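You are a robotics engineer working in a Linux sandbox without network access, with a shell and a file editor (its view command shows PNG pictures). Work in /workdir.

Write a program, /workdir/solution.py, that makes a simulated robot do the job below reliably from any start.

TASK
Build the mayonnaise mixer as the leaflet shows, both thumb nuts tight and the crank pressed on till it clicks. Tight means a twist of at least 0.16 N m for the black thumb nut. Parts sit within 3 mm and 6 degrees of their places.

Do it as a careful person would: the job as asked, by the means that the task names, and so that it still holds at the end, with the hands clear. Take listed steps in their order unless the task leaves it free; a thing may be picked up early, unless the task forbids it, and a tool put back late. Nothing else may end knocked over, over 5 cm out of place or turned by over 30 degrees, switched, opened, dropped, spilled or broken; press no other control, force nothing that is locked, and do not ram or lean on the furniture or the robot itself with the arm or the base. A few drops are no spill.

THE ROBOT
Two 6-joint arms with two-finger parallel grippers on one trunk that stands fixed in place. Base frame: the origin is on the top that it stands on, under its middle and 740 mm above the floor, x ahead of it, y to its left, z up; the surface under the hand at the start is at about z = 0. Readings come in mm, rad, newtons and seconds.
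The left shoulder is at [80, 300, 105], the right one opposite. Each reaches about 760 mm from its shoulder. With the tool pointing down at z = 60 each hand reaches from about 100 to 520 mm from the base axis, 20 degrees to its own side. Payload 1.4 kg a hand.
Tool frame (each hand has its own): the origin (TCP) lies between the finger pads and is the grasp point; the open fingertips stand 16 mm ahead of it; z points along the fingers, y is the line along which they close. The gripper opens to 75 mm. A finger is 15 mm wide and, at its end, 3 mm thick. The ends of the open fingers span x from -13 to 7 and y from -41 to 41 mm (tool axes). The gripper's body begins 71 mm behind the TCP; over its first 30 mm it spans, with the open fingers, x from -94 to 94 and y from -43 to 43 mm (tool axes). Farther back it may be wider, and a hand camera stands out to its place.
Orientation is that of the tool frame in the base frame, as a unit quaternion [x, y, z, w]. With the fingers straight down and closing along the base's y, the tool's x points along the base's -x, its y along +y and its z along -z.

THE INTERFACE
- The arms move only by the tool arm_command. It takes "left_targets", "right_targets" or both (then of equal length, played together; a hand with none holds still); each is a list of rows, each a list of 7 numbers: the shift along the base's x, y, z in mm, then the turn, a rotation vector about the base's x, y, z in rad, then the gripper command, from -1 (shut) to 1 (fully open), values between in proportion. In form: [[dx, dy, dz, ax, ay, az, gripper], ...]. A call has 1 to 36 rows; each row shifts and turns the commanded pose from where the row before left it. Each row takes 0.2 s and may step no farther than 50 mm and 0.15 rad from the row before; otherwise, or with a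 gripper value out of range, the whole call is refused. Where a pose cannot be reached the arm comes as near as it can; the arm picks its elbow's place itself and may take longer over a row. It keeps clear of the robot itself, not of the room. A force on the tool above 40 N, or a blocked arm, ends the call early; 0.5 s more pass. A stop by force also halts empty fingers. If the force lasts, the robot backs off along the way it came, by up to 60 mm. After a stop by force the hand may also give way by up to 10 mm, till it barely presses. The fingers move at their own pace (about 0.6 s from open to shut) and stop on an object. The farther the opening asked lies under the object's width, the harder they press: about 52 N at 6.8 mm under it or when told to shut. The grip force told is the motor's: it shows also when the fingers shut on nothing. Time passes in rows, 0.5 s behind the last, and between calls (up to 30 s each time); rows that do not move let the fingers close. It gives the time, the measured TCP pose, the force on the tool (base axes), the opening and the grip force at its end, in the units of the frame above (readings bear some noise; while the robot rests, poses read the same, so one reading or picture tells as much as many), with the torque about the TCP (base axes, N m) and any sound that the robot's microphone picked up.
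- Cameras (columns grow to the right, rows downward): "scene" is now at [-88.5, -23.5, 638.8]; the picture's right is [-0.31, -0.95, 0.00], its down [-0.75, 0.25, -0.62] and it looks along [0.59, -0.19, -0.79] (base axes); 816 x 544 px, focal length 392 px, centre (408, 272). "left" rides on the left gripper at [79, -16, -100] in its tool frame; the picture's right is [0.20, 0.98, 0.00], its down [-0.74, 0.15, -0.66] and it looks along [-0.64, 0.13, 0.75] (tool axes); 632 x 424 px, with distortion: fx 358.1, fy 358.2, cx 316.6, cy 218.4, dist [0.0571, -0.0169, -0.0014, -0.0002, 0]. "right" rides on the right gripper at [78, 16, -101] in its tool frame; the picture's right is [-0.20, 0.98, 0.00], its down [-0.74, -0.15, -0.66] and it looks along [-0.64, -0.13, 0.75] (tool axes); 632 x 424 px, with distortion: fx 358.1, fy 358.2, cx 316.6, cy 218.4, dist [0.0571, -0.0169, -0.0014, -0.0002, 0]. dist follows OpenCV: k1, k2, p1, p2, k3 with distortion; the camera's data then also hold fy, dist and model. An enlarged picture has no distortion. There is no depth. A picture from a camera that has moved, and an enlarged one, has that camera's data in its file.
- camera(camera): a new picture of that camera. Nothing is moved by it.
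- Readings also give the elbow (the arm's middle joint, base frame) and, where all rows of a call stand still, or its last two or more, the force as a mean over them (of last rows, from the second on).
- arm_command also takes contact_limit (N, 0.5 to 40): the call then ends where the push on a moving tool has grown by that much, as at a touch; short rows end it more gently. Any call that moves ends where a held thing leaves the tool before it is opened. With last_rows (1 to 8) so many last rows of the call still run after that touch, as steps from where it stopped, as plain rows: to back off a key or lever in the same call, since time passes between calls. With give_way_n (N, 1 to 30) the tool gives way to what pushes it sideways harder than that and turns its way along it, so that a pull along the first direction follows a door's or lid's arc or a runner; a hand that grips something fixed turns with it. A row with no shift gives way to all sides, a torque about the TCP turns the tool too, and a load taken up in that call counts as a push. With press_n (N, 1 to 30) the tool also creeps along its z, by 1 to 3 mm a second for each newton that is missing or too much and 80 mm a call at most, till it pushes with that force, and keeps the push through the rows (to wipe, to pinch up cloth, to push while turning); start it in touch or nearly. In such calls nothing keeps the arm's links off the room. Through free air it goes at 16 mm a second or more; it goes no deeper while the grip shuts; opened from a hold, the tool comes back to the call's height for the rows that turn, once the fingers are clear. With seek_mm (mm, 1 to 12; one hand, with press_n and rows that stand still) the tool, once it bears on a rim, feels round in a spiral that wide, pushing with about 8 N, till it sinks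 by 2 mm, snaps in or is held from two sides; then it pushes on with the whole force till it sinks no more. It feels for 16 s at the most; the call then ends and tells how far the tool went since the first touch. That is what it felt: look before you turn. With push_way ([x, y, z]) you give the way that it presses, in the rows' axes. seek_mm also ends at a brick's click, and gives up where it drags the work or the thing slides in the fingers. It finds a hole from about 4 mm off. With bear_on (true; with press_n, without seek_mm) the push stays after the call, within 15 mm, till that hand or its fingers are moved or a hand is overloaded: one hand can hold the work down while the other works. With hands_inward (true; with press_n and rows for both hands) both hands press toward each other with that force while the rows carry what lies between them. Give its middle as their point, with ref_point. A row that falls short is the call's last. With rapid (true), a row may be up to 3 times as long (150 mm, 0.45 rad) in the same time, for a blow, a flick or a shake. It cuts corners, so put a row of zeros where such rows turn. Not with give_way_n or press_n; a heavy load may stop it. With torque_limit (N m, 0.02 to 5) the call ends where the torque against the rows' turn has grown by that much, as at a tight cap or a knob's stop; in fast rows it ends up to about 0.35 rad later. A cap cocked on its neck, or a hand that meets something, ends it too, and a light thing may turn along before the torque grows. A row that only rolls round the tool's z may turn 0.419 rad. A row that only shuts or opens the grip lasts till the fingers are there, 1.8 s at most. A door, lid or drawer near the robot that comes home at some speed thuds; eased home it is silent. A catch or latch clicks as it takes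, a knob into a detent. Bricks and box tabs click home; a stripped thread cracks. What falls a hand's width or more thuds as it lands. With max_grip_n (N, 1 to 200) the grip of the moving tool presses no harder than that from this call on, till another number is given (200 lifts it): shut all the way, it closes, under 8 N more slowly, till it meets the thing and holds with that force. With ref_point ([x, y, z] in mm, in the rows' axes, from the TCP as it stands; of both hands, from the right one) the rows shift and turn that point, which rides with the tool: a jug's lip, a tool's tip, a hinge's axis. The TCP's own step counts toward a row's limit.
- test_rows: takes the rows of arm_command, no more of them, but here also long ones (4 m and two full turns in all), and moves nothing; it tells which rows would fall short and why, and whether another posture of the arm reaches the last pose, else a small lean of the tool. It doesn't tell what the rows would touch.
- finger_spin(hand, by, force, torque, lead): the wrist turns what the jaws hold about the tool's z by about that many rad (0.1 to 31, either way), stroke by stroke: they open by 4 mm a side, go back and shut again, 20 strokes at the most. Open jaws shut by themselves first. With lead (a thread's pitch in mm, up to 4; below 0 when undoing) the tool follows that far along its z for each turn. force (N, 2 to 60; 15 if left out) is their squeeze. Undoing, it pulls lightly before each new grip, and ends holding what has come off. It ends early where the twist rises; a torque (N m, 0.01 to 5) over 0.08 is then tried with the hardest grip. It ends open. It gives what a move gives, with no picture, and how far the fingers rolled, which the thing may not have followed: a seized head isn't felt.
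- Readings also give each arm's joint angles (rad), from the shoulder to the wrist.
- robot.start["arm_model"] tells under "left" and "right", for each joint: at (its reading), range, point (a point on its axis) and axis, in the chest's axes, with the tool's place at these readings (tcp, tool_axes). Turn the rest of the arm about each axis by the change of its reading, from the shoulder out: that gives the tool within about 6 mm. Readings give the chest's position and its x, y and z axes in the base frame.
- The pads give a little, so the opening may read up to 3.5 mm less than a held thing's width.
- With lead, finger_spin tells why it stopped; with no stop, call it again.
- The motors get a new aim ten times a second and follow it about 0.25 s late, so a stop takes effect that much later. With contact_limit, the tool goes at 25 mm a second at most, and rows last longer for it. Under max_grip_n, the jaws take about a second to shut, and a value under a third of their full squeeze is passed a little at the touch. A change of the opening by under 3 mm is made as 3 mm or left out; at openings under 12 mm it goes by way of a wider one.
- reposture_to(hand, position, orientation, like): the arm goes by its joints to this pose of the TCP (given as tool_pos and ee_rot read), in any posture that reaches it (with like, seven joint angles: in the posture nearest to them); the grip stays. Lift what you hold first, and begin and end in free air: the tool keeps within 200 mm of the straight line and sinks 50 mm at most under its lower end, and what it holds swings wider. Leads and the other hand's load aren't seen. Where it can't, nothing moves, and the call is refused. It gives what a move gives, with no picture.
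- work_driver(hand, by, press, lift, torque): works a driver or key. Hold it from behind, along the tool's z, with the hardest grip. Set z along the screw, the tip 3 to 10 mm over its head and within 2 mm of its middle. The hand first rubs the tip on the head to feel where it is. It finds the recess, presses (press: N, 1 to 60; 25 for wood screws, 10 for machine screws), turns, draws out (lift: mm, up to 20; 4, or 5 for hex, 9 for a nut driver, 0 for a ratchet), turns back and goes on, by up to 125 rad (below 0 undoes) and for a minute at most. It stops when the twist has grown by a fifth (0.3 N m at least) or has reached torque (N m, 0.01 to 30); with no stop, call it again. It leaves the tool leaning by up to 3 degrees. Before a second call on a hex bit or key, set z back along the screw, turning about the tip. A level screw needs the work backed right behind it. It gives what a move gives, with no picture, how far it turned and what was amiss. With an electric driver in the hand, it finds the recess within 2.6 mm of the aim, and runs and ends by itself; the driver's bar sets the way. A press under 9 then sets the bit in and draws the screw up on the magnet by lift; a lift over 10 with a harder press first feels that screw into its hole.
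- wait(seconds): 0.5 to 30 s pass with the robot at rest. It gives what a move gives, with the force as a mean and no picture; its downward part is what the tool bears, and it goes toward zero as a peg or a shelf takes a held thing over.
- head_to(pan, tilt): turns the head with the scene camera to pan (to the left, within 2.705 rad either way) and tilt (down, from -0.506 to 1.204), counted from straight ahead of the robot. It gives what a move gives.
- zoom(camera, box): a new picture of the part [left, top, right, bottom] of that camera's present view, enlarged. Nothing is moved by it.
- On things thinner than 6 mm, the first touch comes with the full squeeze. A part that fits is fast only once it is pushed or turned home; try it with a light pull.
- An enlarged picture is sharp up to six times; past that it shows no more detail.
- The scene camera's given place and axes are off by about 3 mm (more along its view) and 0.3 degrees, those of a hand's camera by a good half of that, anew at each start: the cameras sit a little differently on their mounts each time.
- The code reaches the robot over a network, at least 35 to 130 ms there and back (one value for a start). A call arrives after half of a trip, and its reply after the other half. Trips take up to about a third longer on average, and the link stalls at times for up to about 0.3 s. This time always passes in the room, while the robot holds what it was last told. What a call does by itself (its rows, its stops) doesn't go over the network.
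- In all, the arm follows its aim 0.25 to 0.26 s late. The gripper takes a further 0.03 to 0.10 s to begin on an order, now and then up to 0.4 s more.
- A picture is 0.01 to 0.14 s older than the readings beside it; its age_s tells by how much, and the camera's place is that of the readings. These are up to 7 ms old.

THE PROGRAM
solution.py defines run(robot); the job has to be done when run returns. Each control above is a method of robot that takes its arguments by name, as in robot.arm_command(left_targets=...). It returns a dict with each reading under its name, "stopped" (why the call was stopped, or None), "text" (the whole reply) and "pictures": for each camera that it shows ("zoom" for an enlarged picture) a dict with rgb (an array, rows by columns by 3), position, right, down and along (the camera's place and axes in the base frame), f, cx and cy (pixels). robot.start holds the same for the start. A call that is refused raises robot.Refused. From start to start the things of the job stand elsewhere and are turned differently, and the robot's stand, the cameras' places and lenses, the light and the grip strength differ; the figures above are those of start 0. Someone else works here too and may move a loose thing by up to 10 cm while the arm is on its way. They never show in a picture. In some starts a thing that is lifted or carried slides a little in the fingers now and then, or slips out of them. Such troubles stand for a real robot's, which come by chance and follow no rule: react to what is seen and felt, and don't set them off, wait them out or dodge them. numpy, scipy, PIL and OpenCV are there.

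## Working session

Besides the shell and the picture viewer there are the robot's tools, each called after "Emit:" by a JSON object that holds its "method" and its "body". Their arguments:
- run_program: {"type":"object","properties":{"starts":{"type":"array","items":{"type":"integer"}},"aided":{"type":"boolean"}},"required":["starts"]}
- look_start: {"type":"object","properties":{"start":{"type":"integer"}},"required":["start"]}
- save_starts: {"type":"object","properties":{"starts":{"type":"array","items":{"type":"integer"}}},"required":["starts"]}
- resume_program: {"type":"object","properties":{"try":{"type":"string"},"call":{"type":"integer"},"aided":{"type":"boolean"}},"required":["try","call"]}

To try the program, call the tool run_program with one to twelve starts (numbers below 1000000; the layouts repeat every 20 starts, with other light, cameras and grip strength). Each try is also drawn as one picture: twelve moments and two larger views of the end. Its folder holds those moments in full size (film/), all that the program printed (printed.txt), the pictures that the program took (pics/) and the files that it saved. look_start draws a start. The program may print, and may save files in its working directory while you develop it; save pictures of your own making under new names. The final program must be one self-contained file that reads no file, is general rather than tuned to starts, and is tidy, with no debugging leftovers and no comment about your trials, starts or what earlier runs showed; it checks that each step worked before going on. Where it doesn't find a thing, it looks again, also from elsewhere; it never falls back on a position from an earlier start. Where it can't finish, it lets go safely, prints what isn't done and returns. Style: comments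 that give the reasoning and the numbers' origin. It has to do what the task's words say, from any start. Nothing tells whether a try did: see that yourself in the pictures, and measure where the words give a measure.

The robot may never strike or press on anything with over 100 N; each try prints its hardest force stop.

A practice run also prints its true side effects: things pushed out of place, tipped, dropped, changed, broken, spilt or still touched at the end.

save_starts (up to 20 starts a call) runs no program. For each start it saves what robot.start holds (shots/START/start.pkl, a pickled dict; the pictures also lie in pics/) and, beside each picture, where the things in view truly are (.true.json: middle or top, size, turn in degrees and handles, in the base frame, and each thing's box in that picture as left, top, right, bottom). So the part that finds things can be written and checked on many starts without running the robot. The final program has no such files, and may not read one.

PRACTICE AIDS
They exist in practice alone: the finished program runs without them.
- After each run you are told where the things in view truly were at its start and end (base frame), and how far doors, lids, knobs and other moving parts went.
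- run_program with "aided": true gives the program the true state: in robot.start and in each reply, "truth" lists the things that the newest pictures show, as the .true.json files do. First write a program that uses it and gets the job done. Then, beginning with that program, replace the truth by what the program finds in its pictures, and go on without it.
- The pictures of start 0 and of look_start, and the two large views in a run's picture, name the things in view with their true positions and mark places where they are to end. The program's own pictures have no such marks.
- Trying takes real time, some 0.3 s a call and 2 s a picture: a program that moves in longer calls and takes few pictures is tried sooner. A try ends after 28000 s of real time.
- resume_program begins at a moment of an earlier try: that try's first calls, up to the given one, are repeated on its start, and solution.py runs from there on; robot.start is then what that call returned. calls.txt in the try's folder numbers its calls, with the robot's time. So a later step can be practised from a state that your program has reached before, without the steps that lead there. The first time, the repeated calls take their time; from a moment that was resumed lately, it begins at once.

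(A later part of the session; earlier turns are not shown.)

Emit:
{"method": "resume_program", "body": {"try": "019_start3", "call": 484, "aided": true}}

```text
start 3: the program ran to its end; ended at 953 s after 165 calls; force stops 0; side effects: none; picture: runs/021_start3/film.png
truly, at the start (base frame, mm): mixer jar middle [424.0, 21.0, 65.0], turned -70.0 degrees; mixer bridge middle [499.0, -245.0, 26.0], turned -90.0 degrees; wire beater middle [290.0, 40.0, 76.0], turned -90.0 degrees; small gear middle [193.0, -406.0, 7.0], turned -84.0 degrees; wire beater middle [485.0, -96.0, 76.0], turned 31.0 degrees; small gear middle [271.0, -445.0, 19.0], turned 40.0 degrees; large gear middle [497.0, -410.0, 41.0], turned 131.0 degrees; gear strap middle [425.0, -245.0, 23.0], turned -90.0 degrees; oil funnel middle [435.0, -518.0, 49.0], turned 32.0 degrees; drip pin middle [500.0, -480.0, 50.0], turned -90.0 degrees; black thumb nut middle [207.0, -458.0, 8.0], turned -129.0 degrees; black thumb nut middle [410.0, -451.0, 20.0], turned 111.0 degrees; mixer crank middle [339.0, -489.0, 23.0], turned -76.0 degrees; red napkin middle [481.0, 226.0, 18.0], its own corners [[499.0, 219.0, 8.0], [533.0, 145.0, 10.0], [459.0, 111.0, 1.0], [379.0, 328.0, 1.0]], 33% lying open; blue peg tin middle [270.0, 290.0, 15.0], turned -90.0 degrees; clothes peg middle [260.0, 195.0, 6.0], turned -90.0 degrees
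truly, at the end (base frame, mm): mixer jar middle [306.0, -234.0, 79.0], turned -110.0 degrees; mixer bridge middle [295.0, -255.0, 154.0], turned -90.0 degrees; wire beater middle [306.0, -255.0, 104.0], turned -134.0 degrees; small gear middle [306.0, -217.0, 159.0], turned 15.0 degrees; wire beater middle [306.0, -217.0, 104.0], turned 47.0 degrees; small gear middle [306.0, -255.0, 159.0], turned 99.0 degrees; large gear middle [305.0, -303.0, 180.0], turned 154.0 degrees; gear strap middle [305.0, -254.0, 171.0], turned -90.0 degrees; oil funnel middle [435.0, -518.0, 49.0], turned 32.0 degrees; drip pin middle [500.0, -480.0, 50.0], turned -90.0 degrees; black thumb nut middle [207.0, -458.0, 8.0], turned -129.0 degrees; black thumb nut middle [305.0, -160.0, 182.0], turned -58.0 degrees; mixer crank middle [339.0, -489.0, 23.0], turned -76.0 degrees; mixer stand middle [305.0, -255.0, 100.0], turned -90.0 degrees; grey drying board middle [385.0, -255.0, 24.0], turned -90.0 degrees; red napkin middle [481.0, 226.0, 18.0], its own corners [[499.0, 219.0, 8.0], [533.0, 145.0, 10.0], [459.0, 111.0, 1.0], [379.0, 328.0, 1.0]], 33% lying open
.4 -0.6  0. ]
turn t 854.0 F [-1.1, -2.4, 0.5] M [0.08, -0.01, 0.12] op 26.2 8.1 lag [  4.  16. -21.   8.  16.  14.] Mz -0.389
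    [([305.0, -160.0, 182.0], -45.0, 0)]
    back [ 0.3  0.3 -0.7]
turn t 866.3 F [-2.0, -2.1, -0.9] M [0.11, 0.0, 0.23] op 26.5 9.5 lag [  2.  21. -23.  11.  18.  23.] Mz -0.523
    [([305.0, -160.0, 182.0], -54.0, 0)]
    back [-0.2 -0.2 -0.2]
    look 8 sure 1.04 hand [-0.1  0.1 -0.1] offset [ 0.2 -0.3  0.6  4.   0.2 -3.2] {'left thumb nut': 0.98}
      part [ 0.1  0.1 -0.6] [-0.1  0.3  0. ] at [ 302.7 -154.6  181.1]
height -0.8275452785055961
== nut block  call 611  t 874  real 310
turn t 881.0 F [-1.1, -2.0, 0.4] M [0.08, 0.02, 0.19] op 26.5 9.3 lag [  2.  17. -19.   8.  14.  22.] Mz -0.477
    [([305.0, -160.0, 182.0], -55.0, 0)]
    back [ 0.8  0.3 -1.1]
turn t 893.5 F [-1.6, -2.2, 0.0] M [0.07, -0.03, 0.2] op 26.5 8.7 lag [ -1.  25. -23.  13.   6.  13.] Mz -0.496
    [([305.0, -160.0, 182.0], -56.0, 0)]
    back [ 1.  -0.1 -0.6]
turn t 905.9 F [-1.7, -2.4, 0.3] M [0.03, -0.02, 0.19] op 26.7 8.5 lag [  1.  26. -29.  15.  14.  19.] Mz -0.579
    [([305.0, -160.0, 182.0], -56.0, 0)]
    back [ 1.  -0.4 -0.6]
    look 9 sure 1.04 hand [ 0.1 -0.1 -0. ] offset [ 0.1 -0.3  0.6  4.   0.1 -3.3] {'left thumb nut': 0.98}
      part [-0.  -0.1 -0.1] [ 0.   0.2 -0. ] at [ 302.7 -154.7  181. ]
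height -0.896119798646879
== nut block  call 630  t 914  real 360
turn t 920.5 F [-1.8, -3.5, -0.3] M [0.06, -0.02, 0.17] op 26.5 8.2 lag [  2.  24. -22.  13.   7.  19.] Mz -0.538
    [([305.0, -160.0, 182.0], -57.0, 0)]
    back [ 0.7 -0.3  0.1]
turn t 933.0 F [-1.9, -1.6, -1.5] M [0.09, -0.02, 0.18] op 26.5 8.2 lag [  3.  18. -19.   6.  14.  21.] Mz -0.467
    [([305.0, -160.0, 182.0], -58.0, 0)]
    back [ 2.  -0.7 -1.1]
turn t 945.5 F [-2.1, -3.3, -1.0] M [0.11, -0.09, 0.19] op 26.5 8.6 lag [  1.  26. -22.   9.  12.  21.] Mz -0.552
    [([305.0, -160.0, 182.0], -58.0, 0)]
    back [1.2 0.5 0.4]
    look 10 sure 1.02 hand [-0.1  0.3 -0. ] offset [ 0.1 -0.4  0.6  3.9  0.1 -3.3] {'left thumb nut': 0.97}
      part [-0.1 -0.1 -0. ] [-0.  0. -0.] at [ 302.7 -154.8  181. ]
height -0.9455001798569072
== nut block  call 649  t 953  real 406
Traceback (most recent call last):
  File "solution.py", line 8, in run
    if robot.start['time_s']>0: job=devlog.restore(robot); import ex2; ex2.go(job)
                                                                       ~~~~~~^^^^^
  File "/workdir/dev/ex2.py", line 32, in go
    raise SystemError
SystemError
```

```bash
cd /workdir; grep -v "trim\|look" runs/021_start3/printed.txt | cut -c1-150 | head -75
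```

```text
restoring /workdir/states/620.5_75.pkl 0.0
joint mismatch [ 0.001  0.007 -0.003  0.003  0.002  0.005]
8
first t 623.3 F [-1.4, -3.6, -2.4] M [0.38, 0.01, 0.08] op 24.6 52.5 lag [ 10.  21. -22.  30.  20.  10.] Mz -0.507
[([305.0, -160.0, 188.0], 78.0, 0)]
[([305.0, -160.0, 188.0], 78.0, 0)]
      part [-0.7  1.8 -1.2] [ 0.5 -0.1  0.1] at [ 301.7 -154.   189.2]
height 7.2244296117114
stroke 19 9 [-172.505   52.495   59.102] 14.9645527784391
      bring [ 1.2 -0.7 -0.4] [ 0.5  0.3 -0.1]
      bring [  7.5   2.9 -27.4] [ 0.5  0.3 -0.1]
      bring [-0.6 -0.2 -1.1] [0.1 0.  0. ]
turn t 644.5 F [-1.5, -1.7, -0.1] M [0.13, -0.02, 0.04] op 26.2 10.8 lag [  8.  13. -22.  17.  19.  17.] Mz -0.428
    [([305.0, -160.0, 188.0], -58.0, 0)]
    back [ 0.5 -0.5  0.1]
turn t 657.0 F [-2.5, -2.2, 0.8] M [0.19, -0.05, 0.08] op 26.0 10.4 lag [  4.  14. -24.  16.  20.  15.] Mz -0.418
    [([305.0, -160.0, 188.0], 169.0, 0)]
    back [ 1.  -0.7  0.6]
turn t 669.7 F [-1.0, -1.6, 0.6] M [0.16, -0.06, 0.06] op 25.3 10.3 lag [  6.  12. -25.  16.  24.  13.] Mz -0.383
    [([305.0, -160.0, 187.0], 34.0, 0)]
    back [ 0.3 -0.3 -1.1]
      tries [0.82, 0.87]
      part [ 1.2 -0.4 -2.7] [0.3 0.2 0. ] at [ 302.8 -154.4  186.5]
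height 4.5347645962505965
== nut block  call 516  t 678  real 70
turn t 684.8 F [-1.5, -2.4, 0.3] M [-0.08, 0.11, 0.08] op 26.0 14.1 lag [  4.  25. -21.  21.  11.  13.] Mz -0.491
    [([305.0, -160.0, 187.0], -103.0, 0)]
    back [1.4 0.2 1.4]
turn t 696.6 F [-0.7, -1.5, -0.4] M [0.02, 0.07, 0.07] op 26.2 11.6 lag [  4.  22. -34.  27.   6.  10.] Mz -0.546
    [([305.0, -160.0, 186.0], 122.0, 0)]
    back [ 1.3 -0.1  0.4]
turn t 708.8 F [-1.1, -4.2, 0.0] M [0.09, 0.03, 0.05] op 26.0 9.4 lag [  4.  19. -30.  23.   3.   6.] Mz -0.463
    [([305.0, -160.0, 186.0], -12.0, 0)]
    back [ 1.9 -0.1 -0.3]
      part [ 0.  -0.3 -1.4] [-0.1 -0.1  0. ] at [ 302.9 -154.7  185.1]
height 3.158237596639907
== nut block  call 535  t 717  real 113
turn t 723.1 F [-1.4, -2.6, -0.4] M [0.12, 0.01, 0.09] op 25.3 10.5 lag [  2.  20. -26.  17.  -2.   8.] Mz -0.463
    [([305.0, -160.0, 186.0], -146.0, 0)]
    back [ 0.3 -0.6 -0.4]
turn t 735.6 F [-1.7, -4.4, -0.6] M [0.02, 0.07, 0.08] op 25.8 10.2 lag [  5.  24. -34.  28.  -4.  15.] Mz -0.666
    [([305.0, -160.0, 185.0], 77.0, 0)]
    back [ 1.3 -1.3 -0.6]
turn t 748.1 F [-0.2, -2.8, 0.2] M [0.02, 0.07, 0.05] op 26.2 11.7 lag [  4.  24. -31.  24.  -8.   6.] Mz -0.552
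    [([305.0, -160.0, 185.0], -59.0, 0)]
    back [ 1.5 -0.1 -1.1]
      part [-0.2  0.  -1.2] [0.  0.1 0. ] at [ 302.7 -154.7  183.8]
height 1.9147459000315337
== nut block  call 554  t 756  real 157
turn t 762.9 F [-0.9, -3.2, -0.6] M [0.16, -0.02, 0.09] op 26.2 10.7 lag [  4.  16. -17.   8.   0.  10.] Mz -0.348
    [([305.0, -160.0, 185.0], 166.0, 0)]
    back [-1.4 -0.2 -0. ]
turn t 775.6 F [-1.3, -2.8, -0.8] M [0.21, -0.04, 0.1] op 25.5 10.1 lag [  4.  20. -30.  19.   5.  14.] Mz -0.532
    [([305.0, -160.0, 184.0], 33.0, 0)]
    back [-0.6  0.5 -0.7]
turn t 787.7 F [-0.8, -2.2, 0.1] M [0.05, 0.05, 0.07] op 25.8 12.0 lag [  4.  23. -27.  19.   8.  14.] Mz -0.519
    [([305.0, -160.0, 184.0], -103.0, 0)]
    back [0.5 0.2 0. ]
      part [-0.   0.1 -0.9] [-0.2  0.1  0. ] at [ 302.7 -154.6  182.9]
height 0.9941623487952995
== nut block  call 573  t 796  real 206
turn t 802.3 F [-1.1, -2.3, 0.1] M [0.03, 0.11, 0.06] op 26.2 10.8 lag [  6.  24. -30.  23.  11.  19.] Mz -0.606
    [([305.0, -160.0, 183.0], 121.0, 0)]
    back [ 1.2 -0.8  0.4]
turn t 814.8 F [-1.6, -3.1, -0.6] M [0.07, 0.03, 0.08] op 26.0 10.6 lag [  4.  21. -31.  21.   4.  13.] Mz -0.551
    [([305.0, -160.0, 183.0], -13.0, 0)]
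    back [-0.5  0.2 -0.6]
turn t 827.5 F [-1.3, -3.0, 0.3] M [0.19, -0.03, 0.06] op 25.5 10.4 lag [  4.  17. -23.  12.   6.   8.] Mz -0.383
    [([305.0, -160.0, 183.0], -147.0, 0)]
    back [ 1.4 -0.5  1.1]
      part [-0.1 -0.1 -1.2] [0.2 0.  0. ] at [ 302.6 -154.7  181.8]
height -0.18397287809634122
== nut block  call 592  t 835  real 260
turn t 841.6 F [-0.6, -3.6, 0.3] M [0.0, 0.07, 0.07] op 25.8 11.2 lag [  6.  17. -23.  15.   7.  16.] Mz -0.47
    [([305.0, -160.0, 182.0], 77.0, 0)]
```

```bash
cd /workdir/dev; wc -l *.py; cat p1_geom.py p2_vision.py
```

```text
    19 dbg.py
    64 devlog.py
    55 ex.py
    32 ex2.py
    28 kin0.py
   103 models_dev.py
   261 p1_geom.py
   242 p2_vision.py
   111 p3_kin.py
   198 p4_parts.py
   149 p5_arm.py
   141 p6_find.py
   246 p7_bench.py
   272 p8_plan.py
   296 p9_job.py
    12 run_dev.py
    11 sheet.py
     8 vc.py
    23 vl.py
  2271 total
import functools
import itertools

import cv2
import numpy as np
from scipy.linalg import eigvalsh
from scipy.sparse.csgraph import dijkstra
from scipy.spatial.distance import cdist
from scipy.spatial.transform import Rotation


# ------------------------------------------------------------------ poses
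# A pose is a 4 x 4 matrix; lengths are mm, angles rad.

X, Y, Z = np.eye(3)
deg = np.radians
norm = np.linalg.norm


def pose(p=(0, 0, 0), R=None):
    T = np.eye(4)
    T[:3, 3] = p
    if R is not None:
        T[:3, :3] = R
    return T


def rot(v):
    return Rotation.from_rotvec(v).as_matrix()


def rotvec(R):
    return Rotation.from_matrix(R[..., :3, :3]).as_rotvec()


def turn(v):
    return pose(R=rot(v))


def inv(T):
    return pose(-T[:3, :3].T @ T[:3, 3], T[:3, :3].T)


def true_up(T):
    """T with its axes made square again, so that rounding errors don't pile up."""
    U, _, Vt = np.linalg.svd(T[:3, :3])
    return pose(T[:3, 3], U @ Vt)


def apply(T, points):
    return np.asarray(points, float) @ T[:3, :3].T + T[:3, 3]


def unit(v):
    return v / (norm(v, axis=-1, keepdims=True) + 1e-12)


def angle(a, b):
    return np.arccos(np.clip(unit(a) @ unit(b), -1, 1))


def swing(a, b):
    """The shortest turn that takes direction a to b, as a rotation vector."""
    axis = np.cross(a, b)
    if norm(axis) < 1e-9:
        axis = np.cross(a, X if abs(a[0]) < 0.9 else Y)
    return unit(axis) * angle(a, b)


def moved(T, step):
    """T shifted by step[:3] and turned about its own origin by step[3:] (outer axes)."""
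    return pose(T[:3, 3] + step[:3], rot(step[3:]) @ T[:3, :3])


def step_to(A, B):
    """The step for which moved(A, step) is B."""
    return np.r_[B[:3, 3] - A[:3, 3], rotvec(B[:3, :3] @ A[:3, :3].T)]


# ------------------------------------------------------------------ shapes

class Shape:
    """A thing's form in its own frame, built of turned pieces, blocks and balls.

    The one description gives the edges to look for in pictures, tells what hides what,
    and gives distances for keeping clear."""

    def __init__(self, pitch=1.5, slack=0.1):
        self.pitch = pitch                      # mm between the points on an edge
        self.slack = slack                      # mm by which the real thing may differ
        self.lines = np.zeros((0, 6))           # point and direction of sharp edges
        self.cones = np.zeros((0, 8))           # x, y, z0, z1, r0, r1, has an outline, bore
        self.rounds = []                        # wires and rounded edges: the ends of the axis, radius, is a wire
        self.blocks = []                        # each: its planes (normal, offset)
        self.balls = np.zeros((0, 4))           # centre and radius
        self.skin = np.zeros((0, 3))            # points on the surface, its corners among them

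    def line(self, a, b):
        a, b = np.array(a, float), np.array(b, float)
        n = int(norm(b - a) / self.pitch + 0.613) or 1
        points = a + np.outer((np.arange(n) + 0.5) / n, b - a)
        self.lines = np.r_[self.lines, np.c_[points, np.tile(unit(b - a), (n, 1))]]
        return self

    def path(self, *points):
            self.line(a, b)
        return self

    def circle(self, r, z, at=(0, 0)):
        a = np.linspace(0, 2 * np.pi, int(2 * np.pi * r / self.pitch + 8.613), endpoint=False)
        c, s = np.cos(a), np.sin(a)
        self.lines = np.r_[self.lines, np.c_[at[0] + r * c, at[1] + r * s, z + 0 * a, -s, c, 0 * a]]
        return self

    def turned(self, profile, at=(0, 0), rims=None, outline=True, bore=0):
        """A solid of revolution through (radius, height) pairs from the bottom up.
        rims: which of these pairs show as sharp circles (all, if left out).
        With a bore it is a thin or clear wall, which hides nothing."""
        around = np.arange(16) * np.pi / 8
        for (r0, z0), (r1, z1) in zip(profile, profile[1:]):
            if z1 > z0:
                self.cones = np.r_[self.cones, [[*at, z0, z1, r0, r1, outline, bore]]]
                for r, z in np.linspace((r0, z0), (r1, z1), int((z1 - z0) / 25) + 2):
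                    a = around[::1 if r > 15 else 2 if r > 5 else 4]
                    self.skin = np.r_[self.skin, np.c_[at[0] + r * np.cos(a), at[1] + r * np.sin(a), z + 0 * a]]
        for i, (r, z) in enumerate(profile):
            if rims is None or i in rims:
                self.circle(r, z, at)
        return self

    def box(self, xs, ys, zs, edges=True):
        corners = np.array(list(itertools.product(xs, ys, zs)), float)
        for i, j in itertools.combinations(range(8), 2):
            if i ^ j in (1, 2, 4):
                self.skin = np.r_[self.skin, np.linspace(*corners[[i, j]], int(norm(corners[i] - corners[j]) / 15) + 2)]
                if edges:
                    self.line(corners[i], corners[j])
        self.blocks.append(np.c_[np.r_[-np.eye(3), np.eye(3)], np.r_[corners[0], -corners[7]]])
        return self

    def slab(self, x, y, height, r):
        """A plate of half-widths x and y, whose upper edges are rounded by r."""
        corners = np.array([(i * (x - r), j * (y - r), height - r) for i, j in ((1, 1), (1, -1), (-1, -1), (-1, 1))])
        self.rounds += [(a, b, r, False) for a, b in zip(corners, np.roll(corners, -1, 0))]
        return self.box((1 - x, x - 1), (1 - y, y - 1), (0, height - r), False).box(
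            (r - x, x - r), (r - y, y - r), (0, height), False)

    def wire(self, r, *points):
        self.rounds += [(a, b, r, True) for a, b in zip(np.array(points), np.array(points[1:]))]
        return self

    def beads(self, balls):
        self.balls = np.r_[self.balls, balls]
        self.skin = np.r_[self.skin, *[balls[:, :3] + balls[:, 3:] * way for way in (-1, 1)]]
        return self

    def edges(self, eye):
        """Sharp edges, and the outlines that the turned pieces have when seen from eye."""
        out = [self.lines]
        for x, y, z0, z1, r0, r1, outline, _ in self.cones:
            k = (r1 - r0) / (z1 - z0)
            cos = (r0 + k * (eye[2] - z0)) / (np.hypot(eye[0] - x, eye[1] - y) + 1e-9)
            n = int((z1 - z0) / self.pitch + 0.213)
            if outline and n and abs(cos) < 1:
                h = (np.arange(n) + 0.5) / n * (z1 - z0)
                for a in np.arctan2(eye[1] - y, eye[0] - x) + np.arccos(cos) * np.array([1, -1]):
                    along = np.array([k * np.cos(a), k * np.sin(a), 1])
                    foot = [x + r0 * np.cos(a), y + r0 * np.sin(a), z0]
                    out.append(np.c_[foot + np.outer(h, along), np.tile(unit(along), (n, 1))])
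        for a, b, r, wire in self.rounds:
            way, n = unit(b - a), int(norm(b - a) / self.pitch)
            across = unit(np.cross(way, eye - a))
            for side in (across, -across):
                # On its near side a plate's rounded edge has no outline; it shades off into its shadow.
                if wire or (side @ np.cross(Z, way) > 0 and side[2] > -0.2):
                    out.append(np.c_[np.linspace(a, b, n) + r * side, np.tile(way, (n, 1))])
        return np.concatenate(out)

    def middle(self):
        return (self.skin.min(0) + self.skin.max(0)) / 2

    def radius(self):
        return norm(self.skin - self.middle, axis=1).max()

    def hides(self, points, eye, grow=-0.25):
        """Which points are hidden from eye. Shrunk a little, a solid leaves its own edges in view."""
        hidden = np.zeros(len(points), bool)
        middle, radius = self.middle, self.radius
        rays = eye - points
        t = np.clip(((middle - points) * rays).sum(1) / (rays * rays).sum(1), 0, 1)
        near = norm(points + t[:, None] * rays - middle, axis=1) < radius + grow + 1
        p, d = points[near], rays[near]
        hit = np.zeros(len(p), bool)
        x, y, z0, z1, r0, r1 = self.cones[self.cones[:, 7] == 0, :6].T
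        if len(x) and len(p):
            px, py, pz = p[:, :1] - x, p[:, 1:2] - y, p[:, 2:]
            dx, dy, dz = d[:, :1], d[:, 1:2], d[:, 2:] + 1e-9
            ta, tb = (z0 - grow / 2 - pz) / dz, (z1 + grow / 2 - pz) / dz
            t0, t1 = np.maximum(np.minimum(ta, tb), 0), np.minimum(np.maximum(ta, tb), 1)
            k = (r1 - r0) / (z1 - z0)
            r, dr = r0 + grow + k * (pz - z0), k * dz
            a, b, c = dx * dx + dy * dy - dr * dr, px * dx + py * dy - r * dr, px * px + py * py - r * r
            inside = [(a * t + 2 * b) * t + c < 0 for t in (t0, t1, np.clip(-b / (a + 1e-12), t0, t1))]
            hit |= ((t1 > t0) & np.any(inside, 0)).any(1)
        for planes in self.blocks if len(p) else []:
            gap, rate = p @ planes[:, :3].T + planes[:, 3] - grow, d @ planes[:, :3].T + 1e-12
            t = -gap / rate
            hit |= np.where(rate < 0, t, 0).max(1).clip(0) < np.where(rate > 0, t, 1).min(1).clip(None, 1)
        # A camera isn't hidden by its own housing.
        balls = self.balls[norm(self.balls[:, :3] - eye, axis=1) > self.balls[:, 3] + 20]
        if len(balls) and len(p):
            to, way = balls[:, :3] - eye, -unit(d)
            t = (way @ to.T).clip(0, norm(d, axis=1)[:, None])
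            hit |= ((to * to).sum(1) - 2 * t * (way @ to.T) + t * t < (balls[:, 3] + grow) ** 2).any(1)
        hidden[near] = hit
        return hidden

    def distance(self, points):
        """How far each point is from the solid; below naught inside it."""
        best = np.full(len(points), 1e9)
        x, y, z0, z1, r0, r1, _, bore = self.cones.T
        if len(x):
            z, r = points[:, 2:], np.hypot(points[:, :1] - x, points[:, 1:2] - y)
            k = (r1 - r0) / (z1 - z0)
            side = (r - r0 - k * (np.clip(z, z0, z1) - z0)) / np.hypot(1, k)
            side = np.where(bore > 0, np.maximum(side, bore - r), side)
            end = np.maximum(z0 - z, z - z1)
            best = np.where((side > 0) & (end > 0), np.hypot(side, end), np.maximum(side, end)).min(1)
        for planes in self.blocks:
            gaps = points @ planes[:, :3].T + planes[:, 3]
            best = np.minimum(best, norm(gaps.clip(0), axis=1) + gaps.max(1).clip(None, 0))
        if len(self.balls):
            best = np.minimum(best, (cdist(points, self.balls[:, :3]) - self.balls[:, 3]).min(1))
        return best


class Body:
    """A frame, with or without a shape, that stands in the room or rides on a parent."""

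    def __init__(self, name, shape=None, T=None, parent=None, grow=-0.25):
        self.name, self.shape, self.parent, self.grow = name, shape, parent, grow
        self.local = np.eye(4) if T is None else T

    @property
    def T(self):
        return self.local if self.parent is None else self.parent.T @ self.local

    @T.setter
    def T(self, T):
        self.local = true_up(T if self.parent is None else inv(self.parent.T) @ T)

    def attach(self, parent):
        T = self.T
        self.parent = parent
        self.T = T

    def rides_on(self, other):
        return self is other or (self.parent is not None and self.parent.rides_on(other))
from p1_geom import *  #DEV


# ------------------------------------------------------------------ pictures

WAYS = 8            # edge directions told apart in a search


def camera_pose(data):
    return true_up(pose(data["position"], np.c_[data["right"], data["down"], data["along"]]))


class Picture:
    """A picture without distortion; camera is the Body whose pose it was taken from."""

    def __init__(self, data, camera):
        self.rgb, self.camera = data["rgb"], camera
        # Pixel centres lie at whole numbers here, half a pixel from the camera's count.
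        self.f, self.centre = data["f"], np.array([data["cx"], data["cy"]]) - 0.5
        self.size = np.array(self.rgb.shape[1::-1])
        if "dist" in data:
            # A 5 % longer lens keeps the straightened picture free of empty borders.
            lens, straight = (np.array([[fx, 0, self.centre[0]], [0, fy, self.centre[1]], [0, 0, 1]])
                              for fx, fy in ((self.f, data["fy"]), (1.05 * self.f,) * 2))
            grid = cv2.initUndistortRectifyMap(lens, np.array(data["dist"], float), None, straight,
                                               self.rgb.shape[1::-1], cv2.CV_32FC1)
            self.rgb = cv2.remap(self.rgb, *grid, cv2.INTER_CUBIC, borderMode=cv2.BORDER_REPLICATE)
            self.f *= 1.05
        # On a log scale an edge counts the same in the light and in the shade.
        self.log = cv2.GaussianBlur(np.log(self.rgb.astype(np.float32) + 25), (0, 0), 0.8)
        self.maps = {}

    def project(self, points):
        p = apply(inv(self.camera.T), points)
        return self.centre + self.f * p[..., :2] / np.maximum(p[..., 2:], 1)

    def ray(self, pixel):
        return self.camera.T[:3, :3] @ np.r_[(np.asarray(pixel) - self.centre) / self.f, 1]

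    def shows(self, points, border=3):
        uv = self.project(points)
        return ((uv > border) & (uv < self.size - 1 - border)).all(-1) & \
               (apply(inv(self.camera.T), points)[..., 2] > 20)

    def pixel(self, point):
        """The width of a pixel at that point, in mm."""
        return apply(inv(self.camera.T), point)[..., 2] / self.f

    def normals(self, points, directions):
        along = unit(self.project(points + 0.05 * directions) - self.project(points))
        return np.c_[-along[:, 1], along[:, 0]]

    def sample(self, image, uv):
        flat = uv.reshape(len(uv), -1, 2).astype(np.float32)
        out = cv2.remap(image, flat, None, cv2.INTER_LINEAR, borderMode=cv2.BORDER_REPLICATE)
        return out.reshape(uv.shape[:-1] + image.shape[2:])

    def crossings(self, uv, normals, reach, keep=5):
        """The strongest edges that cross each normal within reach: offsets (px) and strengths (0..1)."""
        offsets = np.arange(-reach - 2, reach + 3)
        along = np.c_[normals[:, 1], -normals[:, 0]]
        grid = uv[:, None, None] + offsets[:, None, None] * normals[:, None, None] \
            + np.array([-1.5, 0, 1.5])[:, None] * along[:, None, None]
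        strip = self.sample(self.log, grid)
        across = norm((strip[:, 2:] - strip[:, :-2]).mean(2), axis=-1) / 2
        askew = norm(strip[:, 1:-1, 2] - strip[:, 1:-1, 0], axis=-1) / 3
        before, here, after = across[:, :-2], across[:, 1:-1], across[:, 2:]
        peak = (here > before) & (here >= after)
        shift = 0.5 * (before - after) / np.minimum(before - 2 * here + after, -1e-9)
        # Grain gives slopes of about 0.01 a pixel; an edge that runs askew is another edge.
        strength = peak * here ** 2 / (here ** 2 + 0.03 ** 2 + (2.5 * askew[:, 1:-1]) ** 2)
        best = np.argsort(-strength, axis=1)[:, :keep]
        return (np.take_along_axis(offsets[2:-2] + shift.clip(-1, 1), best, 1),
                np.take_along_axis(strength, best, 1))

    def edge_maps(self, shrink):
        """For each direction, how much an edge runs that way nearby. Clutter, which has edges of
        all directions, comes out as naught."""
        if shrink not in self.maps:
            small = cv2.resize(self.log, None, fx=1 / shrink, fy=1 / shrink, interpolation=cv2.INTER_AREA)
            gx, gy = (cv2.Scharr(small, -1, i, 1 - i) / 32 for i in (1, 0))
            xx, yy, xy = (gx * gx).sum(2), (gy * gy).sum(2), (gx * gy).sum(2)
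            way = np.arctan2(2 * xy, xx - yy) / 2
            strength = (xx + yy) / (xx + yy + 0.04 ** 2)
            maps = np.array([cv2.GaussianBlur(cv2.dilate(strength * np.cos(way - k * np.pi / WAYS) ** 10,
                                                         np.ones((2, 2))), (0, 0), 0.7) for k in range(WAYS)])
            self.maps[shrink] = maps - maps.mean(0)
        return self.maps[shrink]


def hidden(points, eye, blockers):
    out = np.zeros(len(points), bool)
    for other in blockers:
        back = inv(other.T)
        out[~out] = other.shape.hides(apply(back, points[~out]), apply(back, eye), other.grow)
    return out


def visible_edges(body, picture, blockers, spacing=3.0, border=3):
    """The points of the body's edges that this picture can show, some spacing pixels apart
    (in the body's frame), and their directions."""
    T, eye = body.T, picture.camera.T[:3, 3]
    edges = body.shape.edges(apply(inv(T), eye))
    points, directions = apply(T, edges[:, :3]), edges[:, 3:] @ T[:3, :3].T
    seen_length = norm(np.cross(directions, unit(points - eye)), axis=1)
    share = np.minimum(body.shape.pitch * seen_length / np.maximum(picture.pixel(points), 1e-3) / spacing, 1)
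    keep = picture.shows(points, border) & (np.diff(np.floor(np.cumsum(share)), prepend=0) > 0)
    keep[keep] = ~hidden(points[keep], eye, [body] + [b for b in blockers if b is not body])
    return edges[keep]


class Match:
    """The edges found round one body's edges in one picture."""

    def __init__(self, body, picture, blockers, reach):
        self.body, self.picture = body, picture
        self.edges = visible_edges(body, picture, blockers)
        if len(self.edges):
            points = apply(body.T, self.edges[:, :3])
            self.uv = picture.project(points)
            self.normals = picture.normals(points, self.edges[:, 3:] @ body.T[:3, :3].T)
            self.offsets, self.strengths = picture.crossings(self.uv, self.normals, reach)

    def misses(self, blur):
        """The points, how far (px) the likely edge lies from each, and how sure that is."""
        points = apply(self.body.T, self.edges[:, :3])
        miss = self.offsets - ((self.picture.project(points) - self.uv) * self.normals).sum(1)[:, None]
        weight = self.strengths * np.exp(-0.5 * (miss / blur) ** 2)
        total = weight.sum(1)
        return points, (weight * miss).sum(1) / (total + 1e-9), total / (total + 0.15)

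    def gradient(self, points):
        """How far the points cross their normals in the picture for each mm of shift in the room."""
        C = self.picture.camera.T
        p = apply(inv(C), points)
        g = np.c_[self.normals, -(self.normals * p[:, :2]).sum(1) / p[:, 2]] * (self.picture.f / p[:, 2:])
        return g @ C[:3, :3].T


def loose(shift, tilt, z=None, yaw=None):
    """A covariance for a pose: mm and degrees; z and yaw, about the room's upright, may differ."""
    return np.diag(np.r_[shift, shift, shift if z is None else z,
                         deg([tilt, tilt, tilt if yaw is None else yaw])] ** 2 + 1e-10)


def fit(pictures, bodies, free, blockers, reach=8, expected=None):
    """Move the free frames till the bodies' edges lie on those in the pictures.

    free maps each frame to the covariance of its pose about the expected one (by default, where
    it is now). reach is how many pixels off the edges may be at first; each round halves it.
    Returns the covariances left, and for each body the share of its edges that were found and
    their number."""
    frames = list(free)
    expected = {f: (expected or {}).get(f, f.local) for f in frames}
    prior = [np.linalg.inv(free[f]) for f in frames]
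    blur = reach / 2
    while True:
        matches = [Match(b, p, blockers, int(2.5 * blur + 1.5)) for p in pictures for b in bodies]
        matches = [m for m in matches if len(m.edges)]
        for width in (blur, blur * 0.85, blur * 0.7, blur * 0.6):
            H, g = np.zeros((6 * len(frames),) * 2), np.zeros(6 * len(frames))
            for i, f in enumerate(frames):
                at = slice(6 * i, 6 * i + 6)
                H[at, at] = prior[i]
                g[at] = prior[i] @ step_to(f.T, expected[f] if f.parent is None else f.parent.T @ expected[f])
            for m in matches:
                points, miss, sure = m.misses(width)
                slope = m.gradient(points)
                J = np.hstack([np.c_[slope, np.cross(points - f.T[:3, 3], slope)]
                               * (m.body.rides_on(f) - m.picture.camera.rides_on(f)) for f in frames])
                # Neighbouring points err alike, so each counts as if it were 1.5 px unsure, or more;
                # and however many there are, they can't place a thing better than its form is known.
                slack = m.body.shape.slack / m.picture.pixel(points)
                weighted = J.T * (sure / (max(1.5, 1.5 * width) ** 2 + slack ** 2 * len(points) / 2))
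                H += weighted @ J
                g += weighted @ miss
            step = np.linalg.solve(H, g)
            changes = [inv(f.T) @ moved(f.T, step[6 * i:6 * i + 6]) for i, f in enumerate(frames)]
            for f, change in zip(frames, changes):
                f.local = true_up(f.local @ change)
        if blur < 1.3:
            break
        blur = max(blur / 2, 1.2)
    found = {b: np.concatenate([m.misses(0.8)[2] for m in matches if m.body is b] + [[]]) for b in bodies}
    cov = np.linalg.inv(H)
    return ({f: cov[6 * i:6 * i + 6, 6 * i:6 * i + 6] for i, f in enumerate(frames)},
            {b: (s.mean() if len(s) else 0.0, len(s)) for b, s in found.items()})


def slide(maps, uv, layers, reach):
    """The mean of maps[layer] at the points uv, for every shift of up to reach pixels.
    The layers count about alike, however many points each has."""
    total = np.zeros((len(maps),) + (2 * reach + 1,) * 2, np.float32)
    height, width = maps.shape[1:]
    for (u, v), k in zip(np.round(uv).astype(int) - reach, layers):
        u0, v0, u1, v1 = max(u, 0), max(v, 0), min(u + 2 * reach + 1, width), min(v + 2 * reach + 1, height)
        if u1 > u0 and v1 > v0:
            total[k, v0 - v:v1 - v, u0 - u:u1 - u] += maps[k, v0:v1, u0:u1]
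    counts = np.bincount(layers, minlength=len(maps))
    weights = 1 / (counts + 0.5 * counts.mean())
    return np.tensordot(weights, total, 1) / (weights @ counts)


def way_of(normals):
    return np.round(np.arctan2(normals[:, 1], normals[:, 0]) * WAYS / np.pi).astype(int) % WAYS


def aim_camera(picture, frame, bodies, blockers, doubt, tries=4):
    """Poses of the frame that carries the camera, drawn from the covariance doubt, at which the
    bodies' edges lie best on the picture's; the best first."""
    start, camera, rng = frame.T, inv(frame.T) @ picture.camera.T, np.random.default_rng(0)
    edges = [(b.T, visible_edges(b, picture, blockers, 6)) for b in bodies]
    points = np.concatenate([apply(T, e[:, :3]) for T, e in edges])
    directions = np.concatenate([e[:, 3:] @ T[:3, :3].T for T, e in edges])
    if len(points) < 20:
        return []
    every, shrink = len(points) // 250 + 1, 3
    points, layers = points[::every], way_of(picture.normals(points, directions))[::every]
    maps = np.pad(picture.edge_maps(shrink), ((0, 0), (20, 20), (20, 20)))
    counts = np.bincount(layers)
    weights = 1 / (counts + 0.5 * counts.mean())[layers]

    def aimed(T, reach):
        """Each drawn pose is also turned about the camera, which only slides the picture."""
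        C = T @ camera
        p = apply(inv(C), points)
        uv = (picture.centre + picture.f * p[:, :2] / np.maximum(p[:, 2:], 1) + 0.5) // shrink + 20
        u, v = uv.clip(10, np.array(maps.shape[:0:-1]) - 11).astype(int).T[:, :, None, None]
        shifts = np.arange(-reach, reach + 1)
        score = np.tensordot(weights, maps[layers[:, None, None], v + shifts[:, None], u + shifts], 1)
        v, u = shifts[list(np.unravel_index(score.argmax(), score.shape))] * shrink / picture.f
        return score.max(), C @ turn([v, -u, 0]) @ inv(camera)

    found, centres = [], [start]
    for spread, count, reach in ((1.2, 500, 8), (0.4, 40, 3), (0.15, 30, 2)):
        found += [aimed(moved(T, step), reach) for T in centres
                  for step in spread * rng.multivariate_normal(np.zeros(6), doubt, count)]
        centres = []
        for _, T in sorted(found, key=lambda item: -item[0]):
            if len(centres) < 8 and all(norm(step_to(T, other) * [1, 1, 1, 200, 200, 200]) > 8 for other in centres):
                centres.append(T)
    return centres[:tries]
```

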